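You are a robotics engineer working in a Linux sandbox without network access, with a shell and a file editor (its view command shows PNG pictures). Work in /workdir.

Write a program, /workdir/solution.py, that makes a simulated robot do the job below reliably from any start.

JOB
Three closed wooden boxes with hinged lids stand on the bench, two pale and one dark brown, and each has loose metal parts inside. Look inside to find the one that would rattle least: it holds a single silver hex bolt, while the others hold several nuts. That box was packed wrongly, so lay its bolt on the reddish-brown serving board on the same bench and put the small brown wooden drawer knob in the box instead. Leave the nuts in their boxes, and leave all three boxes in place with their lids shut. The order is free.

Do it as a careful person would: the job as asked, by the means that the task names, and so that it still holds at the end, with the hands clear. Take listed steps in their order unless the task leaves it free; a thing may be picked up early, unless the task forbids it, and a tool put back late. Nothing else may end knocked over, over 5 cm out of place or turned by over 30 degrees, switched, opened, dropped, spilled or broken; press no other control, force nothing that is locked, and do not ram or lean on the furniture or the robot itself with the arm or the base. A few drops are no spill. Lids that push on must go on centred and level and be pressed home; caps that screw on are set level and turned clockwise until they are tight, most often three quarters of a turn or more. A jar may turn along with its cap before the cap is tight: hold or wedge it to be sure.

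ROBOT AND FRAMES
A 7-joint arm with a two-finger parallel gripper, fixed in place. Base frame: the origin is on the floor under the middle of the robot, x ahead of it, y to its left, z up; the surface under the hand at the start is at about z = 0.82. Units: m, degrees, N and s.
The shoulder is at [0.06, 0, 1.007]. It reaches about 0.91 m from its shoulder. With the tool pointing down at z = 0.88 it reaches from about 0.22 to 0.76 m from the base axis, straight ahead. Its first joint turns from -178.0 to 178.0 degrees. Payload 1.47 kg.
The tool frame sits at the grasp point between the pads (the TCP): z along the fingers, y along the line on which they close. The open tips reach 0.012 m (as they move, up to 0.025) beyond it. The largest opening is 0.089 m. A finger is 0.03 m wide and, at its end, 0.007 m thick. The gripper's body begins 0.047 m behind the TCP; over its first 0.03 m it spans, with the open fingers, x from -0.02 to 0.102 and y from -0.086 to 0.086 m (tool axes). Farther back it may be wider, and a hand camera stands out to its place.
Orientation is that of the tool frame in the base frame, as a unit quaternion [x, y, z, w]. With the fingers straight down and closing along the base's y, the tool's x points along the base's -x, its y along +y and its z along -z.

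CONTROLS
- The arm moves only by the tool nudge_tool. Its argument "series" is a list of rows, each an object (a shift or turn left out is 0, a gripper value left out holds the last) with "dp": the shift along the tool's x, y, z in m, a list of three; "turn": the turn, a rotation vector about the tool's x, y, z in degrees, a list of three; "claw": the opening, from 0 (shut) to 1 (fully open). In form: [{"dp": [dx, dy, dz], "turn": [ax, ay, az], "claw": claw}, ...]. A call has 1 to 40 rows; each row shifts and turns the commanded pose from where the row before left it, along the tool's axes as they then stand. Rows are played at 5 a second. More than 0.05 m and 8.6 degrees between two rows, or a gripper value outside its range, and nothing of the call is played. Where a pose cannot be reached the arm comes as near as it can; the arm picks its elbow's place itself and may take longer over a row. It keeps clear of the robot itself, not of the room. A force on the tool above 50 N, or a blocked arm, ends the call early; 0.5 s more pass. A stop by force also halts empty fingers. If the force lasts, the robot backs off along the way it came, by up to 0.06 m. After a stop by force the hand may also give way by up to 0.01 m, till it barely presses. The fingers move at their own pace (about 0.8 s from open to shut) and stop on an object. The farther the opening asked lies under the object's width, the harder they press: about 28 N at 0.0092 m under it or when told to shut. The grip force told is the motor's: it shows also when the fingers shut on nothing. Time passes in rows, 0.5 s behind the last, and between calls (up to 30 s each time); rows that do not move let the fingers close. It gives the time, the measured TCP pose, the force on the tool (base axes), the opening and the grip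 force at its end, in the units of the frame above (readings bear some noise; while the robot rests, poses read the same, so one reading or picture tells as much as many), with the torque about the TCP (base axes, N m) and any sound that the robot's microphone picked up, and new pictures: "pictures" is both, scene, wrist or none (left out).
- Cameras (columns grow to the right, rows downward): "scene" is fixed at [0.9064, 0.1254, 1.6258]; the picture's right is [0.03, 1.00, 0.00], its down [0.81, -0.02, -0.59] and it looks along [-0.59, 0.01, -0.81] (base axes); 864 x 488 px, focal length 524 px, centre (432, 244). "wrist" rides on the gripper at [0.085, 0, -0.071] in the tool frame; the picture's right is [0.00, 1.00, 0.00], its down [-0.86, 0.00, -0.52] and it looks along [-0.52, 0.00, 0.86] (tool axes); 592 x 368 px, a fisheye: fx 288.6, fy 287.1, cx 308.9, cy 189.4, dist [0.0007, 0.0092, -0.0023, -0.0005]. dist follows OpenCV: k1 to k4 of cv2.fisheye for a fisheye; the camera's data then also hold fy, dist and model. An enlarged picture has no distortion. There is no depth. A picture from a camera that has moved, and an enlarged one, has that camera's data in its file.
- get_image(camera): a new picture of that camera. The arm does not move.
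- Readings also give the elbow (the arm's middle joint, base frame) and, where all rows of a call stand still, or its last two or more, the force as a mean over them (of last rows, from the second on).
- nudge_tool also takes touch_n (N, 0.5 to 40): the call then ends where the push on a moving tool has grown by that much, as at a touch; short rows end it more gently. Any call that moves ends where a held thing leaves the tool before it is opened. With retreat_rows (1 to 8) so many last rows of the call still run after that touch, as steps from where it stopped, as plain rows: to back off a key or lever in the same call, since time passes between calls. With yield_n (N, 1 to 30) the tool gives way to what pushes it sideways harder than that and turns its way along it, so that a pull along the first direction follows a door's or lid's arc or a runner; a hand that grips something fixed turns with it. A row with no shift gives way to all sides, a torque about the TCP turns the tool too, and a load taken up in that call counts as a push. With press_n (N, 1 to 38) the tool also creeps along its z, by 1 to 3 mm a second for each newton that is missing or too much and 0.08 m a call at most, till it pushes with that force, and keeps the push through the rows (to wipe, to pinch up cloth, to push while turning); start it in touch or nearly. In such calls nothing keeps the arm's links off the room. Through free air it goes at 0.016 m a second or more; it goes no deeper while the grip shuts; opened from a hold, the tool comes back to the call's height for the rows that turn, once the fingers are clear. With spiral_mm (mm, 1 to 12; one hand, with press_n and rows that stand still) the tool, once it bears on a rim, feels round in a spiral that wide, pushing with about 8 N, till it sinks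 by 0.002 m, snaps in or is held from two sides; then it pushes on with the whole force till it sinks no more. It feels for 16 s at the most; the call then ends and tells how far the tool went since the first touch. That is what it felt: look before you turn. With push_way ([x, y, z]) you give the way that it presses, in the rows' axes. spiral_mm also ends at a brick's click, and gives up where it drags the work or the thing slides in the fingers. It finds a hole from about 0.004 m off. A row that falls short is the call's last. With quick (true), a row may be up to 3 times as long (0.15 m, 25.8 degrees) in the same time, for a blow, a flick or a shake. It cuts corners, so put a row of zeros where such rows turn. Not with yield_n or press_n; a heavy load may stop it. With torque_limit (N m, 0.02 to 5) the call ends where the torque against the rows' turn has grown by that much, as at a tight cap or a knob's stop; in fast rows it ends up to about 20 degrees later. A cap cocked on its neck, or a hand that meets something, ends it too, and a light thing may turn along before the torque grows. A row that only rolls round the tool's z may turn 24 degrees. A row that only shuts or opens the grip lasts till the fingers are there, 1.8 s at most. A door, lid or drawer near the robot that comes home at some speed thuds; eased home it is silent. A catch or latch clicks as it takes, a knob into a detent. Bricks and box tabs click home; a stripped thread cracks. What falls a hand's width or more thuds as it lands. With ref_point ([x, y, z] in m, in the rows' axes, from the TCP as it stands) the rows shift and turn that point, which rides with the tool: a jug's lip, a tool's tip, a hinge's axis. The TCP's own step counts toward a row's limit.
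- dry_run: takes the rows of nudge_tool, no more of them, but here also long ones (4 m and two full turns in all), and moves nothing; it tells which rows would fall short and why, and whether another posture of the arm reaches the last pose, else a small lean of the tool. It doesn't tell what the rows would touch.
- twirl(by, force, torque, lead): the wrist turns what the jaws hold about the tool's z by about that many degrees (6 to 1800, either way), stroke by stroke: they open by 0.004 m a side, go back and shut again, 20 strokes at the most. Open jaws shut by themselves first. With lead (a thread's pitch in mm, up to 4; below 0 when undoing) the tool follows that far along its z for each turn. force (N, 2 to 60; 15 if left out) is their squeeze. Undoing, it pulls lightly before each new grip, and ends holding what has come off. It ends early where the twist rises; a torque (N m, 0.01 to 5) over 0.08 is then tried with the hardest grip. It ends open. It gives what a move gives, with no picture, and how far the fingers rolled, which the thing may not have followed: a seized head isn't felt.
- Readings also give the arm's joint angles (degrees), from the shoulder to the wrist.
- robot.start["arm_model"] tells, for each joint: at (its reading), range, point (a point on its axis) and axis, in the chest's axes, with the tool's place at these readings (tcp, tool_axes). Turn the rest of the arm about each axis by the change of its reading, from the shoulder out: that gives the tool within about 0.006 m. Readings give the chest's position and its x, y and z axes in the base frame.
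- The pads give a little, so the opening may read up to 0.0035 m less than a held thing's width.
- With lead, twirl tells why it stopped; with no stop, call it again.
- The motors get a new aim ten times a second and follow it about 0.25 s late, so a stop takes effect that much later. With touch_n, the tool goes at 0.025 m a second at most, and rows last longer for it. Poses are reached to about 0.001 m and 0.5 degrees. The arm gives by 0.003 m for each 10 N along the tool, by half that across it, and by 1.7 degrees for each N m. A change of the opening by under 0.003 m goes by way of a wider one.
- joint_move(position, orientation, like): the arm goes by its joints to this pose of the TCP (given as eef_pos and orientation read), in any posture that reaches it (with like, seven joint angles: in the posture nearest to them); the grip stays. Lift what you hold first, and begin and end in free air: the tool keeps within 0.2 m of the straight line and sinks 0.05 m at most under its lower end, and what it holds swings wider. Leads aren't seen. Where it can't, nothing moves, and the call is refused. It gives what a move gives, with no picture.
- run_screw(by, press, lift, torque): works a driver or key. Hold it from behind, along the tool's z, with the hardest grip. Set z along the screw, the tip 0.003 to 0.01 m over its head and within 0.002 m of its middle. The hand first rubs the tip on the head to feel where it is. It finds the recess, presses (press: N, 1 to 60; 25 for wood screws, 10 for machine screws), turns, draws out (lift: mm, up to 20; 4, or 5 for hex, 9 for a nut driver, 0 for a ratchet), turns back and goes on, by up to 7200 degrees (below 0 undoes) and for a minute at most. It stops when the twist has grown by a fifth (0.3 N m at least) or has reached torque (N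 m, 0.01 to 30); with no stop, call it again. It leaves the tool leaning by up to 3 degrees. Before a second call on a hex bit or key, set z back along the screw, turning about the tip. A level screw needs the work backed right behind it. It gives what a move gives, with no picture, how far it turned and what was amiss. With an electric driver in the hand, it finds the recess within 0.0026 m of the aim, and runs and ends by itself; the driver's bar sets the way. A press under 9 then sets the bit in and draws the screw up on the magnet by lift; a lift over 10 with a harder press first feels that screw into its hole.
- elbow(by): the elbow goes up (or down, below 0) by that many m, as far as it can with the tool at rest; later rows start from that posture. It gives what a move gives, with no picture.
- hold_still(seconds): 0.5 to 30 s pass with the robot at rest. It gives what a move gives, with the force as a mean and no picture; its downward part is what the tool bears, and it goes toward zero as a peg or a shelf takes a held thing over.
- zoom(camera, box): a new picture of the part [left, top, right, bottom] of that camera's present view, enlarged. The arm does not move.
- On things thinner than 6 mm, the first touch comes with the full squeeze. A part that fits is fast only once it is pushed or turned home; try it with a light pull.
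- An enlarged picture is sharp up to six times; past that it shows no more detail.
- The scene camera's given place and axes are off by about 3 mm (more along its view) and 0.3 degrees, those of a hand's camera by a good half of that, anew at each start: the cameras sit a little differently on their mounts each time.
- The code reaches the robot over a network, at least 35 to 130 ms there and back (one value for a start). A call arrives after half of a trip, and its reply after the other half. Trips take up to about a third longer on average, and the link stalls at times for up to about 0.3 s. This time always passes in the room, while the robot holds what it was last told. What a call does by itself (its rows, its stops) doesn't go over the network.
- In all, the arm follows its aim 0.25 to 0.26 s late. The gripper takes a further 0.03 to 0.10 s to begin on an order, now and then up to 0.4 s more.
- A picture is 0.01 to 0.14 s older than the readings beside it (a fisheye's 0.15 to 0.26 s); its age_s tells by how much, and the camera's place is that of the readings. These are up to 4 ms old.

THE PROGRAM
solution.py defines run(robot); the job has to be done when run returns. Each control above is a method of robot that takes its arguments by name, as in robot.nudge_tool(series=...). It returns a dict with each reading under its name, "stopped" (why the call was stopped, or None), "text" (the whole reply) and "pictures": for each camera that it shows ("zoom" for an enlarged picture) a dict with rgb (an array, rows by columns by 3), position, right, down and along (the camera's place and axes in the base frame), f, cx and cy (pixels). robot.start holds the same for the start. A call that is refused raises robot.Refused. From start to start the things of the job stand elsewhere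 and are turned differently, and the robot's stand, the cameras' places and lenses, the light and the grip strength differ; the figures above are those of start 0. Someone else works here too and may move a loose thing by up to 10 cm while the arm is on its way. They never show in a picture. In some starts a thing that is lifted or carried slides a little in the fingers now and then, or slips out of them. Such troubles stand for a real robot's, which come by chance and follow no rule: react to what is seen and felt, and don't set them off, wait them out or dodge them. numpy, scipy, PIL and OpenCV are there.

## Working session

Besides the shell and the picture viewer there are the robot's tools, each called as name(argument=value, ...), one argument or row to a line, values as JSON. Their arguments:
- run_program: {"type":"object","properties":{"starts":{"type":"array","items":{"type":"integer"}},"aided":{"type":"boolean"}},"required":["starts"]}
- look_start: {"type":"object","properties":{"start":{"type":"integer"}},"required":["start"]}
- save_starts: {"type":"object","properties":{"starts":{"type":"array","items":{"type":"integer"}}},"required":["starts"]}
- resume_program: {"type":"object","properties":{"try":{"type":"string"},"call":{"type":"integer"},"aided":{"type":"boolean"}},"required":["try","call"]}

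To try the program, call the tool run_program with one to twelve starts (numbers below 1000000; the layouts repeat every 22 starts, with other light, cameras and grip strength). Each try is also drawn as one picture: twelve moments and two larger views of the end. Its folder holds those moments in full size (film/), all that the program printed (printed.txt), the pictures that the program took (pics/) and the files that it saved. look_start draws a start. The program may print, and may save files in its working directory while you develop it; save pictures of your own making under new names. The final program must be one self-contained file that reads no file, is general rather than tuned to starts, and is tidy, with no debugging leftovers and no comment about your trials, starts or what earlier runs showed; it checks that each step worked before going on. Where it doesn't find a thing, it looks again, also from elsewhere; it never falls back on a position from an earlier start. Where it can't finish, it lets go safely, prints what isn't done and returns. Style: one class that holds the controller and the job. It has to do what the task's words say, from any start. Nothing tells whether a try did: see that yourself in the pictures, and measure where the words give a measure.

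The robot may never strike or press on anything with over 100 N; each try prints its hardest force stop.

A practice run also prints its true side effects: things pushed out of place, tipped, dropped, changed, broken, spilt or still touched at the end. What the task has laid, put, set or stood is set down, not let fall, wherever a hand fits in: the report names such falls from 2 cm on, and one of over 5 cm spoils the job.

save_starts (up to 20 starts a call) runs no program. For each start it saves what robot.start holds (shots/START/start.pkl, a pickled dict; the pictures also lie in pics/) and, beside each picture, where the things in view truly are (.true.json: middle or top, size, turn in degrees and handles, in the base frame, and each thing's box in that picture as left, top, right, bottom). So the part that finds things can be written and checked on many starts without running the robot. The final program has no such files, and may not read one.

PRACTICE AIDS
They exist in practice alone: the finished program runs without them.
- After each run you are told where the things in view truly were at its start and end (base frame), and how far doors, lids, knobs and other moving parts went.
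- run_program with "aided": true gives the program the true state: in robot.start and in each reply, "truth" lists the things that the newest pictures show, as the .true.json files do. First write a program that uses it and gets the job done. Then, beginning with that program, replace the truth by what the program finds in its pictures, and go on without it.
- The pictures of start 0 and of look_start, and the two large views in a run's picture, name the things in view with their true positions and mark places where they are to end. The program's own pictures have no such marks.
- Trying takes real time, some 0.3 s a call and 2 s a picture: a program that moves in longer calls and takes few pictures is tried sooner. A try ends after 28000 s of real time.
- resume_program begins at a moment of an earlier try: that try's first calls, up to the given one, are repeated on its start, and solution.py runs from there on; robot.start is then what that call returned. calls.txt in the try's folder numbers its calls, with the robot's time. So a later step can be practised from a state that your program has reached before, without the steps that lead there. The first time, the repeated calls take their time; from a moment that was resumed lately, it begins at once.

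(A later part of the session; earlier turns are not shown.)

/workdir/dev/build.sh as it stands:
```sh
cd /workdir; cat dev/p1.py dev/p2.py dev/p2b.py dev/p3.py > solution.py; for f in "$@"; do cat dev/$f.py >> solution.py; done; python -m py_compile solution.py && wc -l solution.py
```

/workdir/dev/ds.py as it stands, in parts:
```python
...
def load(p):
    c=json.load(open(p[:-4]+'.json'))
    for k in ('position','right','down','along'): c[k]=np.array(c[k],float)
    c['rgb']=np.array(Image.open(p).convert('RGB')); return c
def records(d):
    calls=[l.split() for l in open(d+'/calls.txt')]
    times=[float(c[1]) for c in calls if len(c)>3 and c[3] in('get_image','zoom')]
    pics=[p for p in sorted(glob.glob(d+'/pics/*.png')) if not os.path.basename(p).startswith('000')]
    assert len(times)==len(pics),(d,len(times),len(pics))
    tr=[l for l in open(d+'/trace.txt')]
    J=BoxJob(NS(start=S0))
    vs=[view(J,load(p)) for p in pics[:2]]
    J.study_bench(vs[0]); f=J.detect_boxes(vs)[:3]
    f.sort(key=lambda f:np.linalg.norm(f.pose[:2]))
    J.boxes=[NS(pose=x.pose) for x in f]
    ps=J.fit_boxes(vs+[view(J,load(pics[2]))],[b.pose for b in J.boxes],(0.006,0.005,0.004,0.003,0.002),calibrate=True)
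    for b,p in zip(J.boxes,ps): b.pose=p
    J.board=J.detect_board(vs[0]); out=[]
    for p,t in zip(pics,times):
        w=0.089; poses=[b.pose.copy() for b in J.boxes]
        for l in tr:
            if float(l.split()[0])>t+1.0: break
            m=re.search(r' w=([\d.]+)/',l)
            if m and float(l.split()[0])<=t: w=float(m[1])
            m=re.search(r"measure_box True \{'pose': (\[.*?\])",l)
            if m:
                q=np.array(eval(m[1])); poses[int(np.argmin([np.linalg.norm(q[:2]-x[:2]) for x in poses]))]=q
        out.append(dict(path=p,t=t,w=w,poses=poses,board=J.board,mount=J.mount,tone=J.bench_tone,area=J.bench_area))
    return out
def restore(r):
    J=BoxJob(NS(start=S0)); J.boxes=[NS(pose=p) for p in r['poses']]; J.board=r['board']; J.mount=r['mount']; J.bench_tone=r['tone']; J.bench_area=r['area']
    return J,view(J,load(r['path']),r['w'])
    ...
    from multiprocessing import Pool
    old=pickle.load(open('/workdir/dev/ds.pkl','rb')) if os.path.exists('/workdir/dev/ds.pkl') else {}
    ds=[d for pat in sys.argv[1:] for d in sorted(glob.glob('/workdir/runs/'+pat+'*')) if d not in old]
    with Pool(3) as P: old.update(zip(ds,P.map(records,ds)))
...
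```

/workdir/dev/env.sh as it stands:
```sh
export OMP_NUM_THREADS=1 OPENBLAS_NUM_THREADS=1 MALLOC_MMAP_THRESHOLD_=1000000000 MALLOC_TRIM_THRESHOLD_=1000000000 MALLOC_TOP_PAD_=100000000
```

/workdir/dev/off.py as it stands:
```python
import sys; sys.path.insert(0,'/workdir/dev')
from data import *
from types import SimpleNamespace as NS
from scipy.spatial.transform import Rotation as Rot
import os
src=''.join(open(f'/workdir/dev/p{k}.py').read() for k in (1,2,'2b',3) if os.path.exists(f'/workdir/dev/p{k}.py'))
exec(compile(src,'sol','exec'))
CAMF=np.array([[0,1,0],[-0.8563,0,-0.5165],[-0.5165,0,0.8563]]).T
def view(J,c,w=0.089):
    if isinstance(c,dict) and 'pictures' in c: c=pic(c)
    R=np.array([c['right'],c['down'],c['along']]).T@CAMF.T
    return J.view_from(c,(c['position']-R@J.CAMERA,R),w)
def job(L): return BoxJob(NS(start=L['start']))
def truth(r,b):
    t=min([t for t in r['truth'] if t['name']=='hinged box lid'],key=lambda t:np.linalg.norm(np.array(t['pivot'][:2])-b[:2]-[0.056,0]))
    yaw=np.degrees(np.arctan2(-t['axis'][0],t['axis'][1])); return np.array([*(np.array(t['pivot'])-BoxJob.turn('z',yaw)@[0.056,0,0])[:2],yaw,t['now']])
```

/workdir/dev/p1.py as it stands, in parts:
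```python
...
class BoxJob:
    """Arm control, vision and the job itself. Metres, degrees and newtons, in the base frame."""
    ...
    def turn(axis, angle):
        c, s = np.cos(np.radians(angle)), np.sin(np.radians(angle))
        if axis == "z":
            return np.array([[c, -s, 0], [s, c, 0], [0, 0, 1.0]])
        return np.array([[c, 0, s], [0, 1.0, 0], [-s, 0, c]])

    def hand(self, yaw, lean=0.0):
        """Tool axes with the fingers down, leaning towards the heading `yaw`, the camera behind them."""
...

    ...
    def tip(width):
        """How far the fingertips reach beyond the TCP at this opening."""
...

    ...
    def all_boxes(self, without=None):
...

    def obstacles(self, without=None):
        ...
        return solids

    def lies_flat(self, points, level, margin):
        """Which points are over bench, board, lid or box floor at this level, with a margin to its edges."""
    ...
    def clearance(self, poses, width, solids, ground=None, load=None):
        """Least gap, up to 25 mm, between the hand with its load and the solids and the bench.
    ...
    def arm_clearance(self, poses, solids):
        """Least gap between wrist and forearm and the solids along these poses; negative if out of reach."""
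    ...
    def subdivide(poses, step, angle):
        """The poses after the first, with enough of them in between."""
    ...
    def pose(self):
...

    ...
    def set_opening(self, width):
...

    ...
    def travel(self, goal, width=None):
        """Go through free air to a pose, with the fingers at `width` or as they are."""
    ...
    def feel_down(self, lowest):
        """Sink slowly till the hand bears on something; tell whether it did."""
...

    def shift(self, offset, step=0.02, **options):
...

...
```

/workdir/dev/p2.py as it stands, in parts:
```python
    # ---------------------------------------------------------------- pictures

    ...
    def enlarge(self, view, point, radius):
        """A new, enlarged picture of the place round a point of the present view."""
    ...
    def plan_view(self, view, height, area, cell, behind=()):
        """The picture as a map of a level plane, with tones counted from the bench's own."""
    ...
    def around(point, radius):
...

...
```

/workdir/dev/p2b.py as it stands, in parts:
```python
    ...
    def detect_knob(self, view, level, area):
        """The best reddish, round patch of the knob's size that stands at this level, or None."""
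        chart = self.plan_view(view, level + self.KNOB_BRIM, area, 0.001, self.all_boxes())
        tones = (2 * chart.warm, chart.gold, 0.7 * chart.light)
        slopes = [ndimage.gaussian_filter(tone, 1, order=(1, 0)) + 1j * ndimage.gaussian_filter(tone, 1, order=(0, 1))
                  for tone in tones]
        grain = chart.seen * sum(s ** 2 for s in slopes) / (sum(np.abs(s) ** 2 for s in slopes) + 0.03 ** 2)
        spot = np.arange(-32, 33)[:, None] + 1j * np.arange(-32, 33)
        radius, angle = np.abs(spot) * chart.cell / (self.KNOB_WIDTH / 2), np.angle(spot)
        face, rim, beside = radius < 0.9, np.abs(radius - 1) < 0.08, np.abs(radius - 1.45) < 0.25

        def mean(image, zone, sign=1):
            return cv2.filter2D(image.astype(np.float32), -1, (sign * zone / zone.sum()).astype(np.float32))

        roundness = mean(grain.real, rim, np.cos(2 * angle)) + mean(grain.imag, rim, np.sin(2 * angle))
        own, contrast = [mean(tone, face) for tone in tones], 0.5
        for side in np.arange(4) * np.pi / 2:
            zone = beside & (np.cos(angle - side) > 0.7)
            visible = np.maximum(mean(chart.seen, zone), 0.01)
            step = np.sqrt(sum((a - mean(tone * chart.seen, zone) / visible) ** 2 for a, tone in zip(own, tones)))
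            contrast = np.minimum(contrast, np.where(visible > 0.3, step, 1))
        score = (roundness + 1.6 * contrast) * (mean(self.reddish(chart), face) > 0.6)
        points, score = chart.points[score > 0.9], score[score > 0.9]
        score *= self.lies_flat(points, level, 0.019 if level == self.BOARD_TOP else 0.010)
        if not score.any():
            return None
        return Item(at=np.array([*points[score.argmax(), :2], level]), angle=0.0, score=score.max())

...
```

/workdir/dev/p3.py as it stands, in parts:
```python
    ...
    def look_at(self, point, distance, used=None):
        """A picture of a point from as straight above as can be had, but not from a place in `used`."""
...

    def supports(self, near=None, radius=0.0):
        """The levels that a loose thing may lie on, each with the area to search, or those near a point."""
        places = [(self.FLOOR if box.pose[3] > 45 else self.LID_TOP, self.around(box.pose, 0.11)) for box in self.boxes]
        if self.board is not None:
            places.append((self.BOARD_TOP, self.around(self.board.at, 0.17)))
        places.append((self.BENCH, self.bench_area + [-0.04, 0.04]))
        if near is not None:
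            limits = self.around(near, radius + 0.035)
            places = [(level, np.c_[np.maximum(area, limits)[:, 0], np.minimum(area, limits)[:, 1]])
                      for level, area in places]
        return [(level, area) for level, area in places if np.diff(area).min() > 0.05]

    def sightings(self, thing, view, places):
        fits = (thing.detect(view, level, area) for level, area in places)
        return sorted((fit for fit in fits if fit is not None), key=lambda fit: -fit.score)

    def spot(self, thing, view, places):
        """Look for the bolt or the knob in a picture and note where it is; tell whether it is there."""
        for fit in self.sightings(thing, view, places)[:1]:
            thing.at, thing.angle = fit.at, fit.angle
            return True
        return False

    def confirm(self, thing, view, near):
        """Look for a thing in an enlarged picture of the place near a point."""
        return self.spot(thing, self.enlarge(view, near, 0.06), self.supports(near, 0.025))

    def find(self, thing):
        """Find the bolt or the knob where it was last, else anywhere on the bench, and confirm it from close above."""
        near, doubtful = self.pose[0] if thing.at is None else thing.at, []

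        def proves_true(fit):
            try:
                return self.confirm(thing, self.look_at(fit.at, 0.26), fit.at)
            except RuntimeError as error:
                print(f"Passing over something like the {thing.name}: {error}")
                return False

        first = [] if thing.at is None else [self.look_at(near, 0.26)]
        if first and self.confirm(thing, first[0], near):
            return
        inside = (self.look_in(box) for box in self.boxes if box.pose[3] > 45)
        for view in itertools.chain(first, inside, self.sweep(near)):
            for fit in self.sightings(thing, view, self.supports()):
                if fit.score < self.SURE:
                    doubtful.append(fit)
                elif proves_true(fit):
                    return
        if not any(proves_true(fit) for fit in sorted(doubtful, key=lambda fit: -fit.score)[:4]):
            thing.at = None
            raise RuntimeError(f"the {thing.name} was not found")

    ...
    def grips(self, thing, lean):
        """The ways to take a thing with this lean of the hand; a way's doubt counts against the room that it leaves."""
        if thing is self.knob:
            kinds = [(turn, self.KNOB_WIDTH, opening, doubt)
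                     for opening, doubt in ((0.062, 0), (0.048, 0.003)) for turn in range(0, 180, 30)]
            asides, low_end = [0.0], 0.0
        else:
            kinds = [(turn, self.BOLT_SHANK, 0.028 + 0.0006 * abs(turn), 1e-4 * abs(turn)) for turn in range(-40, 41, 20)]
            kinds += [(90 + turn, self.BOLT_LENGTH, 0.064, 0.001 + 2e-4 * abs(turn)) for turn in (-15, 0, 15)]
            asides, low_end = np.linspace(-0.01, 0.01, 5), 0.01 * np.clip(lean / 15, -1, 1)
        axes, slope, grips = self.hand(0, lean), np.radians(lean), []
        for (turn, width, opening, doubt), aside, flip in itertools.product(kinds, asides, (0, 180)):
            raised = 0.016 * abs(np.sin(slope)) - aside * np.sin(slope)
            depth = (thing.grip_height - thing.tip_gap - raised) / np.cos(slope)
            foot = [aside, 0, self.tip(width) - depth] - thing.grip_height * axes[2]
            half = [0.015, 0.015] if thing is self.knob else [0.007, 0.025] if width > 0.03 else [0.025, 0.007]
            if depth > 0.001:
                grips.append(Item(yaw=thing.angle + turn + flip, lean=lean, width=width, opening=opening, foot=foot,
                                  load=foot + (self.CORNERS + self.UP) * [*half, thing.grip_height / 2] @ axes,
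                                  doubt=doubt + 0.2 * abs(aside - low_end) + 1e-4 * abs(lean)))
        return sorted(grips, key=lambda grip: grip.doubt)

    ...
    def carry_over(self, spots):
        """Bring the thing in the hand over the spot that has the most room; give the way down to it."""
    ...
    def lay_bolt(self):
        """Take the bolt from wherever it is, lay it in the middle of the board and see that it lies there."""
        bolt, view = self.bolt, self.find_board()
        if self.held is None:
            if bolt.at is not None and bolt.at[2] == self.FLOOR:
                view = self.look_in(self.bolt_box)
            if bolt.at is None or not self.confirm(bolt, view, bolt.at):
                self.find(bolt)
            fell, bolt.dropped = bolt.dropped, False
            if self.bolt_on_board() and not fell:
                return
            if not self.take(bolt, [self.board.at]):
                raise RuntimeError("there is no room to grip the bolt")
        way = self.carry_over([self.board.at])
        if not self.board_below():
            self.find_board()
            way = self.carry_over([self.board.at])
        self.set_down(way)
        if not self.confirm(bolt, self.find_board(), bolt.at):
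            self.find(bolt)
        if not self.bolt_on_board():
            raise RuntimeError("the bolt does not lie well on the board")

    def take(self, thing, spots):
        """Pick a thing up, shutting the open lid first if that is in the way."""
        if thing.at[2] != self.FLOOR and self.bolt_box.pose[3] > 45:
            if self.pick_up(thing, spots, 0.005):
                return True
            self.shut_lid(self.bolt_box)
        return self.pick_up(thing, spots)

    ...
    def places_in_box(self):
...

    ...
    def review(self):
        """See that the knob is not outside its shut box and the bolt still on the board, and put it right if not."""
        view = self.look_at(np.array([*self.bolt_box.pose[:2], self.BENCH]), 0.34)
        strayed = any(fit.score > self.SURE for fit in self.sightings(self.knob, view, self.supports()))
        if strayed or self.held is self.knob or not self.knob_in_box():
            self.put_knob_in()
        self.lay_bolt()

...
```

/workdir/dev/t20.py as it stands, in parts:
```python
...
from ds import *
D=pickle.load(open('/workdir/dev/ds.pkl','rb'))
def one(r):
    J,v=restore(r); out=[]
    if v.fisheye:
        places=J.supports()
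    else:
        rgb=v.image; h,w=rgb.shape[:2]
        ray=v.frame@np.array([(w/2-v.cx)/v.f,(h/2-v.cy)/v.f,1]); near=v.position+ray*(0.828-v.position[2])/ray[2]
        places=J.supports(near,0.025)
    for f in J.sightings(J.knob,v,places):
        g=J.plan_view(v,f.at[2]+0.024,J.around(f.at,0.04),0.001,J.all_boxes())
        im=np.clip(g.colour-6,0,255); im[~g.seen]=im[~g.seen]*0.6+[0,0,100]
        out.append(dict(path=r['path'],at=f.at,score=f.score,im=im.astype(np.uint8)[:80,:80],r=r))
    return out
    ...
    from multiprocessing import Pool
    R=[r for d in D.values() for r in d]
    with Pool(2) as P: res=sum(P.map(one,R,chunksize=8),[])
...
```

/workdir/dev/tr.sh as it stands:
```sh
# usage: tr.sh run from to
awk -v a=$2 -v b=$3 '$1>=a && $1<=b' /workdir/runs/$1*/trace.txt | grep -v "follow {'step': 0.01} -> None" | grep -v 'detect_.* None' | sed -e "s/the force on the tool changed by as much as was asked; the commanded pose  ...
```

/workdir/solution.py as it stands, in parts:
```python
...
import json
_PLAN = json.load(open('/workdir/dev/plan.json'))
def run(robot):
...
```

View /workdir/view/show.png

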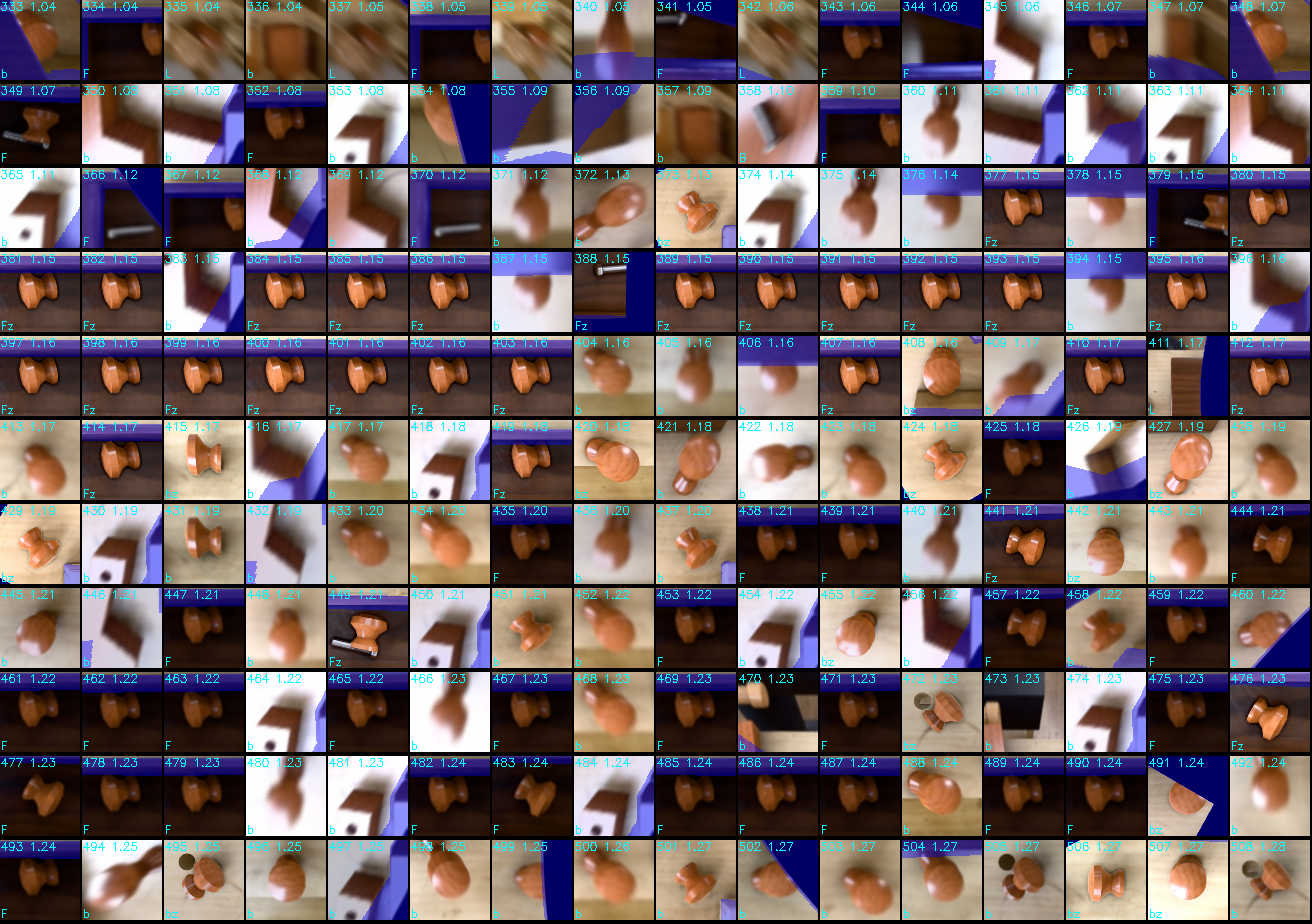

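```bash
cd /workdir && cp dev/p2b.py dev/p2b_v2.py && python - <<'E'
def rep(a,b):
    global s
    assert s.count(a)==1,(s.count(a),a)
    s=s.replace(a,b)
p='dev/p2b.py'; s=open(p).read()
rep('''        tones = (2 * chart.warm, chart.gold, 0.7 * chart.light)
        slopes''','''        sparse_grid = np.s_[::6, ::6]
        ground = chart.seen[sparse_grid] & self.lies_flat(chart.points[sparse_grid], level, 0.0)
        if not ground.any():
            return None
        tones = (2 * chart.warm, chart.gold, 0.7 * chart.light)
        slopes''')
rep('''        own, contrast = [mean(tone, face) for tone in tones], 0.5
        for side in np.arange(4) * np.pi / 2:
            zone = beside & (np.cos(angle - side) > 0.7)
            visible = np.maximum(mean(chart.seen, zone), 0.01)
            step = np.sqrt(sum((a - mean(tone * chart.seen, zone) / visible) ** 2 for a, tone in zip(own, tones)))
            contrast = np.minimum(contrast, np.where(visible > 0.3, step, 1))
''','''        tones = [np.where(chart.seen, tone, np.median(tone[sparse_grid][ground])) for tone in tones]
        own, contrast = [mean(tone, face) for tone in tones], 0.5
        for side in np.arange(4) * np.pi / 2:
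            zone = beside & (np.cos(angle - side) > 0.7)
            contrast = np.minimum(contrast, np.sqrt(sum((a - mean(tone, zone)) ** 2 for a, tone in zip(own, tones))))
''')
open(p,'w').write(s)

p='dev/p3.py'; s=open(p).read()
rep('''    def sightings(self, thing, view, places):
        fits''','''    def sightings(self, thing, view, places=None):
        """What looks like the thing, the likeliest first: in the places, or wherever the view is steep enough."""
        if places is None:
            places = self.supports(view.position, view.position[2] - self.BENCH)
        fits''')
rep("for fit in self.sightings(thing, view, self.supports()):","for fit in self.sightings(thing, view):")
rep("self.sightings(self.knob, view, self.supports()))","self.sightings(self.knob, view))")
rep('''    def supports(self, near=None, radius=0.0):
        """The levels that a loose thing may lie on, each with the area to search, or those near a point."""''','''    def supports(self, near, radius):
        """The levels that a loose thing may lie on near a point, each with the area to search."""''')
rep('''        if near is not None:
            limits = self.around(near, radius + 0.035)
            places = [(level, np.c_[np.maximum(area, limits)[:, 0], np.minimum(area, limits)[:, 1]])
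                      for level, area in places]
''','''        limits = self.around(near, radius + 0.035)
        places = [(level, np.c_[np.maximum(area, limits)[:, 0], np.minimum(area, limits)[:, 1]])
                  for level, area in places]
''')
rep('''    def spot(self, thing, view, places):
        """Look for the bolt or the knob in a picture and note where it is; tell whether it is there."""
        for fit in self.sightings(thing, view, places)[:1]:
            thing.at, thing.angle = fit.at, fit.angle
            return True
        return False

    def confirm(self, thing, view, near):
        """Look for a thing in an enlarged picture of the place near a point."""
        return self.spot(thing, self.enlarge(view, near, 0.06), self.supports(near, 0.025))
''','''    def spot(self, thing, view, places, least=0.0):
        """Look for the bolt or the knob in a picture and note where it is; tell whether it is there."""
        fits = [fit for fit in self.sightings(thing, view, places) if fit.score > least]
        if fits:
            thing.at, thing.angle = fits[0].at, fits[0].angle
        return bool(fits)

    def confirm(self, thing, view, near, least=0.0):
        """Look for a thing in an enlarged picture of the place near a point."""
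        return self.spot(thing, self.enlarge(view, near, 0.06), self.supports(near, 0.025), least)
''')
rep('''        def proves_true(fit):
            try:
                return self.confirm(thing, self.look_at(fit.at, 0.26), fit.at)''','''        def proves_true(fit, least):
            try:
                return self.confirm(thing, self.look_at(fit.at, 0.26), fit.at, least)''')
rep("if first and self.confirm(thing, first[0], near):","if first and self.confirm(thing, first[0], near, self.SURE):")
rep('''                if fit.score < self.SURE:
                    doubtful.append(fit)
                elif proves_true(fit):
                    return
        if not any(proves_true(fit) for''','''                if fit.score > self.SURE and proves_true(fit, self.SURE):
                    return
                doubtful.append(fit)
        if not any(proves_true(fit, 0.0) for''')
rep('''            if depth > 0.001:
''','''            ends_on_pads = width < self.BOLT_LENGTH or abs(foot[0]) + width / 2 * abs(np.cos(np.radians(turn))) < 0.014
            if depth > 0.001 and ends_on_pads:
''')
rep('''    def take(self, thing, spots):
''','''    def drag_bolt(self):
        """Draw the bolt towards the middle of its box with the shut fingertips resting on it."""
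        bolt, solids, options = self.bolt, self.obstacles(), []
        pull, along = self.places_in_box()[1] - bolt.at, self.turn("z", bolt.angle)[:, 0]
        for yaw, lean, part, aside in itertools.product(
                range(-180, 180, 30), (0, 12, 24), (-0.015, 0, 0.015), (-0.01, 0, 0.01)):
            axes = self.hand(yaw, lean)
            position = bolt.at + part * along + self.BOLT_SHANK * self.UP - axes @ [aside, 0, self.tip(0)]
            line = [(position - back * axes[:, 2], axes) for back in (0.1, 0.07, 0.04, 0)] + [(position + pull, axes)]
            gap = min(self.clearance(line, 0, solids, self.FLOOR), 0.004)
            if gap > -0.002 and self.arm_clearance(line, solids) > 0.004:
                options.append((gap - 0.1 * abs(part) - 0.2 * abs(aside) - 5e-5 * lean - 1e-5 * abs(yaw), line))
        if not options:
            raise RuntimeError("there is no room to reach the bolt")
        line = max(options, key=lambda option: option[0])[1]
        position, axes = line[-2]
        self.travel(line[0], 0)
        if not self.follow([(position - 0.008 * axes[:, 2], axes)], step=0.01, touch_n=6.0):
            if self.feel_down(position[2] - 0.004):
                self.shift(pull, step=0.003, press_n=4.0)
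        self.shift(-0.09 * axes[:, 2], step=0.012)

    def take(self, thing, spots):
''')
rep('''            if not self.take(bolt, [self.board.at]):
                raise RuntimeError("there is no room to grip the bolt")
''','''            if not self.take(bolt, [self.board.at]):
                if bolt.at[2] == self.FLOOR:
                    self.drag_bolt()
                raise RuntimeError("there was no room to grip the bolt")
''')
open(p,'w').write(s)

p='dev/t20.py'; s=open(p).read()
rep("places=J.supports()","places=None")
rep("R=[r for d in D.values() for r in d]","R=[r for k,d in D.items() for r in d if len(sys.argv)<3 or any(x in k for x in sys.argv[2:])]")
open(p,'w').write(s)
E
cat > dev/inject.py <<'E'


# ---- dev: emulate drops by opening the fingers on the way
import json
_PLAN = json.load(open('/workdir/dev/plan.json'))
def run(robot):
    import os, zlib
    J = BoxJob(robot)
    key = zlib.crc32(robot.start['pictures']['wrist']['rgb'].tobytes())
    rng = np.random.default_rng(key + _PLAN.get('seed', 0))
    plan = {n: list(v) for n, v in _PLAN.get('drop', {}).items()}
    follow = J.follow
    def let_fall(t, a):
        J.state = robot.nudge_tool(series=[{'dp': (J.pose[1].T @ a / 2).tolist(), 'claw': min(1, (J.width + 0.016) / 0.089)}] * 2)
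        print('dropped', t.name, np.round(J.pose[0], 3))
        J.set_opening(0)
        return 'dropped'
    def f(poses, step=0.035, width=None, **o):
        t = J.held
        if t is not None and step == 0.045 and plan.get(t.name):
            how = plan[t.name].pop(0)
            if how == 'board':
                c, ax, _ = J.board.solids[0]
                keep, plan[t.name] = plan[t.name], []
                spot = c + ax @ [rng.choice([-0.045, 0.06]), rng.uniform(-0.025, 0.025), 0.008]
                J.carry_over([spot]); J.shift(rng.uniform(-0.025, 0.015) * J.UP)
                plan[t.name] = keep
                return let_fall(t, np.zeros(3))
            if how == 'box':
                p, R = J.pose
                follow([(p + [rng.uniform(-0.025, 0.01), rng.choice([-1, 1]) * rng.uniform(0.02, 0.04), 0.008], R @ J.turn('z', rng.uniform(-15, 15)))])
                return let_fall(t, np.zeros(3))
            track = [J.pose] + J.subdivide([J.pose] + list(poses), 0.01, 7.5)
            k = int(rng.uniform(*how) * (len(track) - 1))
            if k: follow(track[1:k + 1], step=step)
            return let_fall(t, track[min(k + 3, len(track) - 1)][0] - J.pose[0])
        return follow(poses, step, width, **o)
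    J.follow = f
    if _PLAN.get('reverse'):
        fb = J.find_boxes
        def g():
            fb(); J.boxes.reverse()
        J.find_boxes = g
    J.run()
    print('t', J.state['t'], 'wall', round(time.time() - _T0))
E
echo '{"drop": {"bolt": ["box"], "knob": ["board"]}}' > dev/plan.json; sh dev/build.sh tail inject
```

```text
1430 solution.py
```

run_program(
  starts=[0,11,12,21,59,63],
)

```text
start 0: the program ran to its end; ended at 242 s after 147 calls; force stops 0; side effects: none; picture: runs/017_start0/film.png
truly, at the start (base frame, m): hinged box lid middle [0.469, 0.27, 0.886], turned to -0.0 degrees (shut 0.0, open 100.0); serving board middle [0.475, 0.051, 0.828], turned -105.0 degrees; drawer knob middle [0.668, 0.183, 0.837], turned -103.0 degrees; hinged box middle [0.47, 0.27, 0.85], turned -90.0 degrees; third bench vice jaw middle [0.346, -0.06, 0.788], slid to 0.006 (shut 0.0, open 0.06); third bench vice handle middle [0.298, -0.06, 0.78], turned to 540.0 degrees (shut 0.0, open 5400.0); serving board middle [0.583, -0.16, 0.828], turned -71.0 degrees
truly, at the end (base frame, m): hinged box lid middle [0.467, 0.269, 0.886], turned to -0.0 degrees (shut 0.0, open 100.0); hex bolt middle [0.452, 0.058, 0.841], turned -119.0 degrees; serving board middle [0.475, 0.051, 0.828], turned -105.0 degrees; hinged box middle [0.469, 0.269, 0.85], turned -92.0 degrees; hinged box lid middle [0.469, 0.49, 0.886], turned to -0.0 degrees (shut 0.0, open 100.0); hinged box middle [0.47, 0.49, 0.85], turned -90.0 degrees; hinged box lid middle [0.669, 0.44, 0.886], turned to -0.0 degrees (shut 0.0, open 100.0); hinged box middle [0.67, 0.44, 0.85], turned -90.0 degrees
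truly, parts that move: hinged box lid turns from 0 (shut) to 100 (open) degrees: -0 at the start, -0 to 96.5 on the way, -0 at the end; third bench vice jaw slides from 0 (shut) to 60 (open) mm: 6 at the start, 6 to 6 on the way, 6 at the end; third bench vice handle turns from 0 (shut) to 5400 (open) degrees: 540 at the start, 540 to 540 on the way, 540 at the end; hinged box lid turns from 0 (shut) to 100 (open) degrees: -0 at the start, -0 to -0 on the way, -0 at the end; hinged box lid turns from 0 (shut) to 100 (open) degrees: -0 at the start, -0 to -0 on the way, -0 at the end; hinged box lid turns from 0 (shut) to 100 (open) degrees: -0 at the start, -0 to -0 on the way, -0 at the end; hinged box lid turns from 0 (shut) to 100 (open) degrees: 96.2 at the start, 96.2 to 96.5 on the way, 96.5 at the end; hinged box lid turns from 0 (shut) to 100 (open) degrees: -0 at the start, -0 to -0 on the way, -0 at the end
dropped bolt [0.455 0.295 0.937]
Trouble: the bolt slipped out of the fingers
Trouble: there was no room to grip the bolt
dropped knob [0.486 0.033 0.912]
Trouble: the knob slipped out of the fingers
The job is done.
t 242.4 wall 473

start 11: the program ran to its end; ended at 496 s after 269 calls; force stops 0; side effects: none; picture: runs/017_start11/film.png
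truly, at the start (base frame, m): hinged box lid middle [0.469, 0.27, 0.886], turned to -0.0 degrees (shut 0.0, open 100.0); serving board middle [0.66, 0.08, 0.828], turned 77.0 degrees; drawer knob middle [0.618, 0.281, 0.837], turned -60.0 degrees; serving board middle [0.583, -0.16, 0.828], turned -71.0 degrees; third bench vice jaw middle [0.346, -0.06, 0.788], slid to 0.006 (shut 0.0, open 0.06); third bench vice handle middle [0.298, -0.06, 0.78], turned to 540.0 degrees (shut 0.0, open 5400.0); offcut middle [0.46, -0.39, 0.838], turned -90.0 degrees; offcut middle [0.57, -0.39, 0.837], turned -90.0 degrees
truly, at the end (base frame, m): hinged box lid middle [0.47, 0.271, 0.886], turned to -0.0 degrees (shut 0.0, open 100.0); hex bolt middle [0.673, 0.081, 0.841], turned 151.0 degrees; serving board middle [0.66, 0.079, 0.828], turned 77.0 degrees; drawer knob middle [0.735, 0.067, 0.853], turned -23.0 degrees; hinged box middle [0.472, 0.271, 0.85], turned -90.0 degrees; hinged box lid middle [0.469, 0.49, 0.886], turned to -0.0 degrees (shut 0.0, open 100.0); hinged box middle [0.47, 0.49, 0.85], turned -90.0 degrees; hinged box lid middle [0.669, 0.44, 0.886], turned to -0.0 degrees (shut 0.0, open 100.0); hinged box middle [0.67, 0.44, 0.85], turned -90.0 degrees
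truly, parts that move: hinged box lid turns from 0 (shut) to 100 (open) degrees: -0 at the start, -0 to 100 on the way, 100 at the end; third bench vice jaw slides from 0 (shut) to 60 (open) mm: 6 at the start, 6 to 6 on the way, 6 at the end; third bench vice handle turns from 0 (shut) to 5400 (open) degrees: 540 at the start, 540 to 540 on the way, 540 at the end; hinged box lid turns from 0 (shut) to 100 (open) degrees: -0 at the start, -0 to -0 on the way, -0 at the end; hinged box lid turns from 0 (shut) to 100 (open) degrees: -0 at the start, -0 to -0 on the way, -0 at the end; hinged box lid turns from 0 (shut) to 100 (open) degrees: -0 at the start, -0 to -0 on the way, -0 at the end; hinged box lid turns from 0 (shut) to 100 (open) degrees: 96.5 at the start, 96.5 to 96.5 on the way, 96.5 at the end; hinged box lid turns from 0 (shut) to 100 (open) degrees: 99.7 at the start, 99.7 to 100 on the way, 100 at the end
dropped bolt [0.451 0.231 0.936]
Trouble: the bolt slipped out of the fingers
Trouble: there was no room to grip the bolt
dropped knob [0.734 0.073 0.891]
Trouble: the knob slipped out of the fingers
Trouble: the knob was not found
Trouble: the knob was not found
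Trouble: the knob was not found
Trouble: the knob was not found
Trouble: the knob was not found
Not done: putting the knob in the box.
t 496.0 wall 863

start 12: the program ran to its end; ended at 209 s after 115 calls; force stops 0; side effects: none; picture: runs/017_start12/film.png
truly, at the start (base frame, m): hinged box lid middle [0.419, 0.27, 0.886], turned to -0.0 degrees (shut 0.0, open 100.0); serving board middle [0.543, 0.081, 0.828], turned 92.0 degrees; drawer knob middle [0.555, 0.246, 0.837], turned -108.0 degrees; hinged box middle [0.42, 0.27, 0.85], turned -90.0 degrees; hinged box lid middle [0.419, 0.49, 0.886], turned to -0.0 degrees (shut 0.0, open 100.0); third bench vice jaw middle [0.296, -0.06, 0.788], slid to 0.006 (shut 0.0, open 0.06); hinged box lid middle [0.619, 0.44, 0.886], turned to -0.0 degrees (shut 0.0, open 100.0); hinged box middle [0.42, 0.49, 0.85], turned -90.0 degrees
truly, at the end (base frame, m): hinged box lid middle [0.421, 0.266, 0.886], turned to -0.0 degrees (shut 0.0, open 100.0); hex bolt middle [0.562, 0.085, 0.841], turned -59.0 degrees; serving board middle [0.543, 0.081, 0.828], turned 92.0 degrees; hinged box middle [0.422, 0.266, 0.85], turned -90.0 degrees; hinged box lid middle [0.419, 0.49, 0.886], turned to -0.0 degrees (shut 0.0, open 100.0); hinged box lid middle [0.619, 0.44, 0.886], turned to -0.0 degrees (shut 0.0, open 100.0); hinged box middle [0.42, 0.49, 0.85], turned -90.0 degrees; hinged box middle [0.62, 0.44, 0.85], turned -90.0 degrees
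truly, parts that move: hinged box lid turns from 0 (shut) to 100 (open) degrees: -0 at the start, -0 to -0 on the way, -0 at the end; hinged box lid turns from 0 (shut) to 100 (open) degrees: -0 at the start, -0 to -0 on the way, -0 at the end; third bench vice jaw slides from 0 (shut) to 60 (open) mm: 6 at the start, 6 to 6 on the way, 6 at the end; hinged box lid turns from 0 (shut) to 100 (open) degrees: -0 at the start, -0 to -0 on the way, -0 at the end; third bench vice handle turns from 0 (shut) to 5400 (open) degrees: 540 at the start, 540 to 540 on the way, 540 at the end; hinged box lid turns from 0 (shut) to 100 (open) degrees: 97.8 at the start, 97.7 to 98 on the way, 98 at the end; hinged box lid turns from 0 (shut) to 100 (open) degrees: 97.6 at the start, 97.6 to 97.6 on the way, 97.6 at the end; hinged box lid turns from 0 (shut) to 100 (open) degrees: -0 at the start, -0 to -0 on the way, -0 at the end
dropped bolt [0.404 0.299 0.937]
Trouble: the bolt slipped out of the fingers
dropped knob [0.636 0.096 0.887]
Trouble: the arm was stopped on its way (dropped)
The job is done.
t 208.7 wall 413

start 21: the program ran to its end; ended at 493 s after 256 calls; force stops 0; side effects: none; picture: runs/017_start21/film.png
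truly, at the start (base frame, m): hinged box lid middle [0.469, 0.22, 0.886], turned to -0.0 degrees (shut 0.0, open 100.0); serving board middle [0.573, 0.031, 0.828], turned -78.0 degrees; drawer knob middle [0.646, 0.153, 0.837], turned 43.0 degrees; third bench vice jaw middle [0.346, -0.11, 0.788], slid to 0.006 (shut 0.0, open 0.06)
truly, at the end (base frame, m): hinged box lid middle [0.469, 0.22, 0.886], turned to -0.0 degrees (shut 0.0, open 100.0); hex bolt middle [0.547, 0.03, 0.841], turned -117.0 degrees; serving board middle [0.573, 0.031, 0.828], turned -78.0 degrees; drawer knob middle [0.626, 0.047, 0.852], turned -37.0 degrees; hinged box middle [0.471, 0.22, 0.85], turned -90.0 degrees; hinged box lid middle [0.469, 0.44, 0.886], turned to -0.0 degrees (shut 0.0, open 100.0); hinged box middle [0.47, 0.44, 0.85], turned -90.0 degrees; hinged box lid middle [0.669, 0.39, 0.886], turned to -0.0 degrees (shut 0.0, open 100.0); hinged box middle [0.67, 0.39, 0.85], turned -90.0 degrees
truly, parts that move: hinged box lid turns from 0 (shut) to 100 (open) degrees: -0 at the start, -0 to 97.9 on the way, 97.9 at the end; third bench vice jaw slides from 0 (shut) to 60 (open) mm: 6 at the start, 6 to 6 on the way, 6 at the end; hinged box lid turns from 0 (shut) to 100 (open) degrees: -0 at the start, -0 to -0 on the way, -0 at the end; hinged box lid turns from 0 (shut) to 100 (open) degrees: -0 at the start, -0 to -0 on the way, -0 at the end; hinged box lid turns from 0 (shut) to 100 (open) degrees: -0 at the start, -0 to -0 on the way, -0 at the end; third bench vice handle turns from 0 (shut) to 5400 (open) degrees: 540 at the start, 540 to 540 on the way, 540 at the end; hinged box lid turns from 0 (shut) to 100 (open) degrees: 97.8 at the start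, 97.8 to 97.8 on the way, 97.8 at the end; hinged box lid turns from 0 (shut) to 100 (open) degrees: 97.8 at the start, 97.7 to 97.9 on the way, 97.9 at the end
dropped bolt [0.477 0.24  0.937]
Trouble: the bolt slipped out of the fingers
dropped knob [0.602 0.034 0.903]
Trouble: the knob slipped out of the fingers
Passing over something like the knob: the camera cannot get over the place
Passing over something like the knob: the camera cannot get over the place
Trouble: the knob was not found
Passing over something like the knob: the camera cannot get over the place
Passing over something like the knob: the camera cannot get over the place
Trouble: the knob was not found
Passing over something like the knob: the camera cannot get over the place
Passing over something like the knob: the camera cannot get over the place
Trouble: the knob was not found
Passing over something like the knob: the camera cannot get over the place
Passing over something like the knob: the camera cannot get over the place
Trouble: the knob was not found
Passing over something like the knob: the camera cannot get over the place
Passing over something like the knob: the camera cannot get over the place
Trouble: the knob was not found
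Not done: putting the knob in the box.
t 493.4 wall 890

start 59: the program ran to its end; ended at 544 s after 318 calls; force stops 0; side effects: none; picture: runs/017_start59/film.png
truly, at the start (base frame, m): hinged box lid middle [0.419, 0.32, 0.886], turned to -0.0 degrees (shut 0.0, open 100.0); serving board middle [0.445, 0.106, 0.828], turned -82.0 degrees; drawer knob middle [0.669, 0.343, 0.837], turned -90.0 degrees; serving board middle [0.533, -0.11, 0.828], turned -71.0 degrees; third bench vice jaw middle [0.296, -0.01, 0.788], slid to 0.006 (shut 0.0, open 0.06); third bench vice handle middle [0.248, -0.01, 0.78], turned to 540.0 degrees (shut 0.0, open 5400.0); hinged box middle [0.42, 0.32, 0.85], turned -90.0 degrees
truly, at the end (base frame, m): hinged box lid middle [0.422, 0.32, 0.886], turned to -0.0 degrees (shut 0.0, open 100.0); hex bolt middle [0.422, 0.104, 0.841], turned -148.0 degrees; serving board middle [0.445, 0.106, 0.828], turned -82.0 degrees; drawer knob middle [0.455, 0.085, 0.852], turned -73.0 degrees; hinged box top [0.424, 0.32, 0.828], turned -90.0 degrees; hinged box middle [0.424, 0.32, 0.85], turned -90.0 degrees; hinged box lid middle [0.419, 0.54, 0.886], turned to -0.0 degrees (shut 0.0, open 100.0); hinged box lid middle [0.619, 0.49, 0.886], turned to -0.0 degrees (shut 0.0, open 100.0); hinged box middle [0.42, 0.54, 0.85], turned -90.0 degrees; third bench vice jaw middle [0.296, -0.01, 0.788], slid to 0.006 (shut 0.0, open 0.06)
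truly, parts that move: hinged box lid turns from 0 (shut) to 100 (open) degrees: -0 at the start, -0 to 96.8 on the way, 96.8 at the end; third bench vice jaw slides from 0 (shut) to 60 (open) mm: 6 at the start, 6 to 6 on the way, 6 at the end; third bench vice handle turns from 0 (shut) to 5400 (open) degrees: 540 at the start, 540 to 540 on the way, 540 at the end; hinged box lid turns from 0 (shut) to 100 (open) degrees: -0 at the start, -0 to -0 on the way, -0 at the end; hinged box lid turns from 0 (shut) to 100 (open) degrees: -0 at the start, -0 to -0 on the way, -0 at the end; hinged box lid turns from 0 (shut) to 100 (open) degrees: -0 at the start, -0 to -0 on the way, -0 at the end; hinged box lid turns from 0 (shut) to 100 (open) degrees: 96.7 at the start, 96.7 to 96.7 on the way, 96.7 at the end; hinged box lid turns from 0 (shut) to 100 (open) degrees: 96.5 at the start, 96.5 to 96.8 on the way, 96.8 at the end
dropped bolt [0.416 0.296 0.938]
Trouble: the bolt slipped out of the fingers
Trouble: there was no room to grip the bolt
dropped knob [0.482 0.093 0.896]
Trouble: the knob slipped out of the fingers
Trouble: the knob was not found
Trouble: the knob was not found
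Trouble: the knob was not found
Trouble: the knob was not found
Trouble: the knob was not found
Not done: putting the knob in the box.
t 543.6 wall 863

start 63: the program ran to its end; ended at 253 s after 147 calls; force stops 0; side effects: none; picture: runs/017_start63/film.png
truly, at the start (base frame, m): hinged box lid middle [0.469, 0.22, 0.886], turned to -0.0 degrees (shut 0.0, open 100.0); serving board middle [0.483, 0.026, 0.828], turned 98.0 degrees; drawer knob middle [0.69, 0.129, 0.837], turned 127.0 degrees
truly, at the end (base frame, m): hinged box lid middle [0.472, 0.221, 0.886], turned to -0.0 degrees (shut 0.0, open 100.0); hex bolt middle [0.507, 0.034, 0.841], turned -118.0 degrees; serving board middle [0.483, 0.026, 0.828], turned 98.0 degrees; hinged box middle [0.473, 0.221, 0.85], turned -90.0 degrees; hinged box lid middle [0.469, 0.44, 0.886], turned to -0.0 degrees (shut 0.0, open 100.0); hinged box middle [0.47, 0.44, 0.85], turned -90.0 degrees; hinged box lid middle [0.669, 0.39, 0.886], turned to -0.0 degrees (shut 0.0, open 100.0); hinged box middle [0.67, 0.39, 0.85], turned -90.0 degrees
truly, parts that move: hinged box lid turns from 0 (shut) to 100 (open) degrees: -0 at the start, -0 to 97.3 on the way, -0 at the end; hinged box lid turns from 0 (shut) to 100 (open) degrees: -0 at the start, -0 to -0 on the way, -0 at the end; hinged box lid turns from 0 (shut) to 100 (open) degrees: -0 at the start, -0 to -0 on the way, -0 at the end; hinged box lid turns from 0 (shut) to 100 (open) degrees: -0 at the start, -0 to -0 on the way, -0 at the end; third bench vice jaw slides from 0 (shut) to 60 (open) mm: 6 at the start, 6 to 6 on the way, 6 at the end; third bench vice handle turns from 0 (shut) to 5400 (open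) degrees: 540 at the start, 540 to 540 on the way, 540 at the end; hinged box lid turns from 0 (shut) to 100 (open) degrees: 97.1 at the start, -0 to 97.4 on the way, -0 at the end; hinged box lid turns from 0 (shut) to 100 (open) degrees: 97.3 at the start, 97.3 to 97.3 on the way, 97.3 at the end
dropped bolt [0.459 0.247 0.938]
Trouble: the bolt slipped out of the fingers
Trouble: there was no room to grip the bolt
Trouble: the knob slipped out of the fingers
The job is done.
t 253.2 wall 376
```

```bash
cd /workdir
. dev/env.sh; python dev/ds.py 017; cat > dev/t22.py <<'E'
import sys; sys.path.insert(0,'/workdir/dev')
from ds import *
D=pickle.load(open('/workdir/dev/ds.pkl','rb'))
K={'017_start11':(0.735,0.067),'017_start21':(0.626,0.047),'017_start59':(0.455,0.085)}
ims=[]; keep=[]
for k,xy in K.items():
    R=D['/workdir/runs/'+k]; t0=[float(l.split()[0]) for l in open('/workdir/runs/'+k+'/trace.txt') if 'carry_over' in l][-1]
    n=0
    for r in R:
        if r['t']<t0: continue
        J,v=restore(r); p=np.array([*xy,0.86])
        if np.linalg.norm(p[:2]-v.position[:2])>0.8*(v.position[2]-0.86): continue
        g=J.plan_view(v,0.86,J.around(p,0.05),0.0005,J.all_boxes())
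        if g.seen[70:130,70:130].mean()<0.9: continue
        n+=1
        if n>6: break
        keep.append((r,xy))
        im=np.clip(g.colour-6,0,255).astype(np.uint8)[:200,:200].copy(); cv2.putText(im,os.path.basename(r['path'])[:5],(0,12),0,0.5,(0,255,255),1)
        ims.append(im)
    ims+=[np.zeros_like(ims[0])]*(-len(ims)%6)
cv2.imwrite('/workdir/view/show.png',np.vstack([np.hstack(ims[i:i+6]) for i in range(0,len(ims),6)])[...,::-1])
pickle.dump(keep,open('/workdir/dev/onboard.pkl','wb'))
E
python dev/t22.py; sh dev/tr.sh 017_start0 140 175 150 | grep -v -e route -e follow
```

```text
36 1442
145.5 carry_over {grip:{yaw:330.0,lean:0,width:0.0358,opening:0.062,foot:[0.0,0.0,0.031]},at:[0.4862,0.0327,0.836],yaw:-30,gap:0.012}
149.1 set_opening {} p=[0.4861,0.0333,0.9105] F=[-0.1,-0.2,0.6] w=0.0/18.9 J=[16,-4,-11,131,-1,52,-144] 
150.1 set_opening {} p=[0.4861,0.0333,0.9106] F=[0.2,0.3,-0.1] w=0.0/18.5 J=[16,-4,-11,131,-1,52,-144] 
151.2 set_opening {} p=[0.4861,0.0333,0.9106] F=[0.2,0.1,0.4] w=0.0139/0.1 J=[16,-4,-11,131,-1,52,-144] 
155.1 measure_box True {pose:[0.4725,0.2692,-1.6518,98.1926]}
162.0 spot False {name:knob,at:[0.4861,0.0333,0.82],angle:0.0,grip:{yaw:330.0,lean:0,width:0.0358,opening:0.062,foot:[0.0,0.0,0.031]}}
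162.0 detect_knob {at:[0.43,-0.1036,0.82],angle:0.0,score:1.0859}
170.1 measure_box True {pose:[0.4728,0.2702,-1.5847,97.9934]}
```

View /workdir/view/show.png

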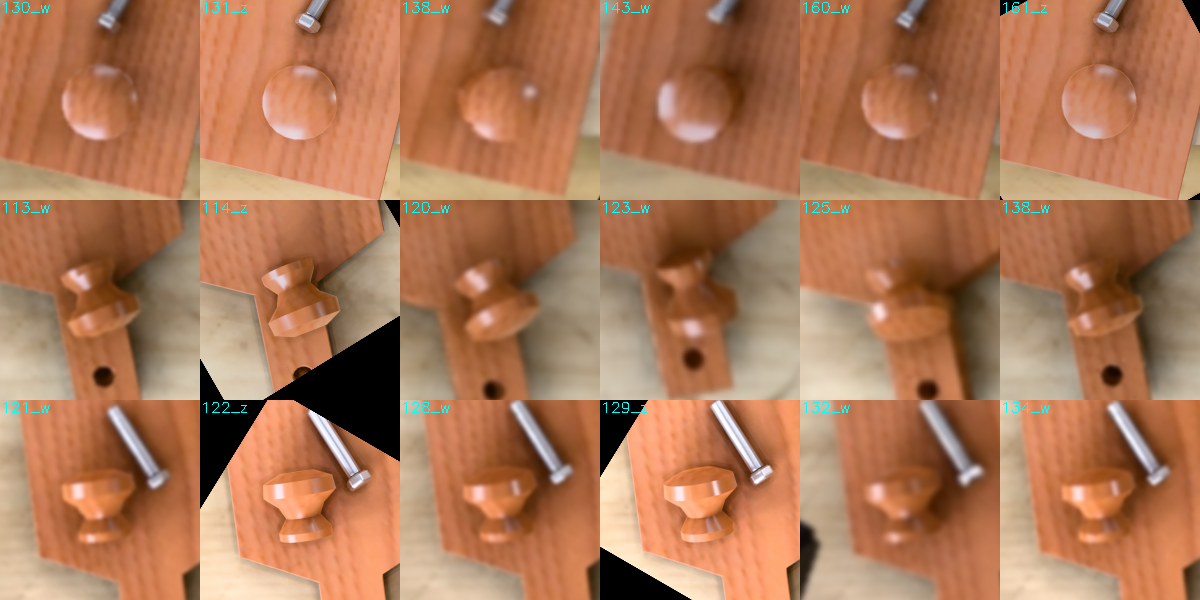

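```bash
cd /workdir && . dev/env.sh; cat > dev/t23.py <<'E'
import sys; sys.path.insert(0,'/workdir/dev')
from ds import *
keep=pickle.load(open('/workdir/dev/onboard.pkl','rb'))
ims=[]
for r,xy in [keep[i] for i in (0,1,2,6,7,8,12,13,16)]:
    J,v=restore(r); ax=J.board.solids[0][1][:,0]
    g=J.plan_view(v,0.836,J.around(J.board.solids[0][0][:2]*0.7+0.3*J.board.solids[1][0][:2],0.14),0.001,J.all_boxes())
    tones=(2*g.warm,g.gold,g.light)
    e=np.sqrt(sum((ax[0]*ndimage.gaussian_filter(t,1,order=(1,0))+ax[1]*ndimage.gaussian_filter(t,1,order=(0,1)))**2 for t in tones))
    im=np.clip(g.colour-6,0,255).astype(np.uint8)[:280,:280]
    m=J.lies_flat(g.points,0.836,0.004)
    E=np.repeat(np.clip(e*6000,0,255)[...,None],3,2).astype(np.uint8); E[~m,:2]//=2
    ims.append(np.hstack([im,E[:280,:280]]))
cv2.imwrite('/workdir/view/show.png',np.vstack([np.hstack(ims[i:i+3]) for i in range(0,9,3)])[...,::-1])
E
python dev/t23.py
```

```text
(no output)
```

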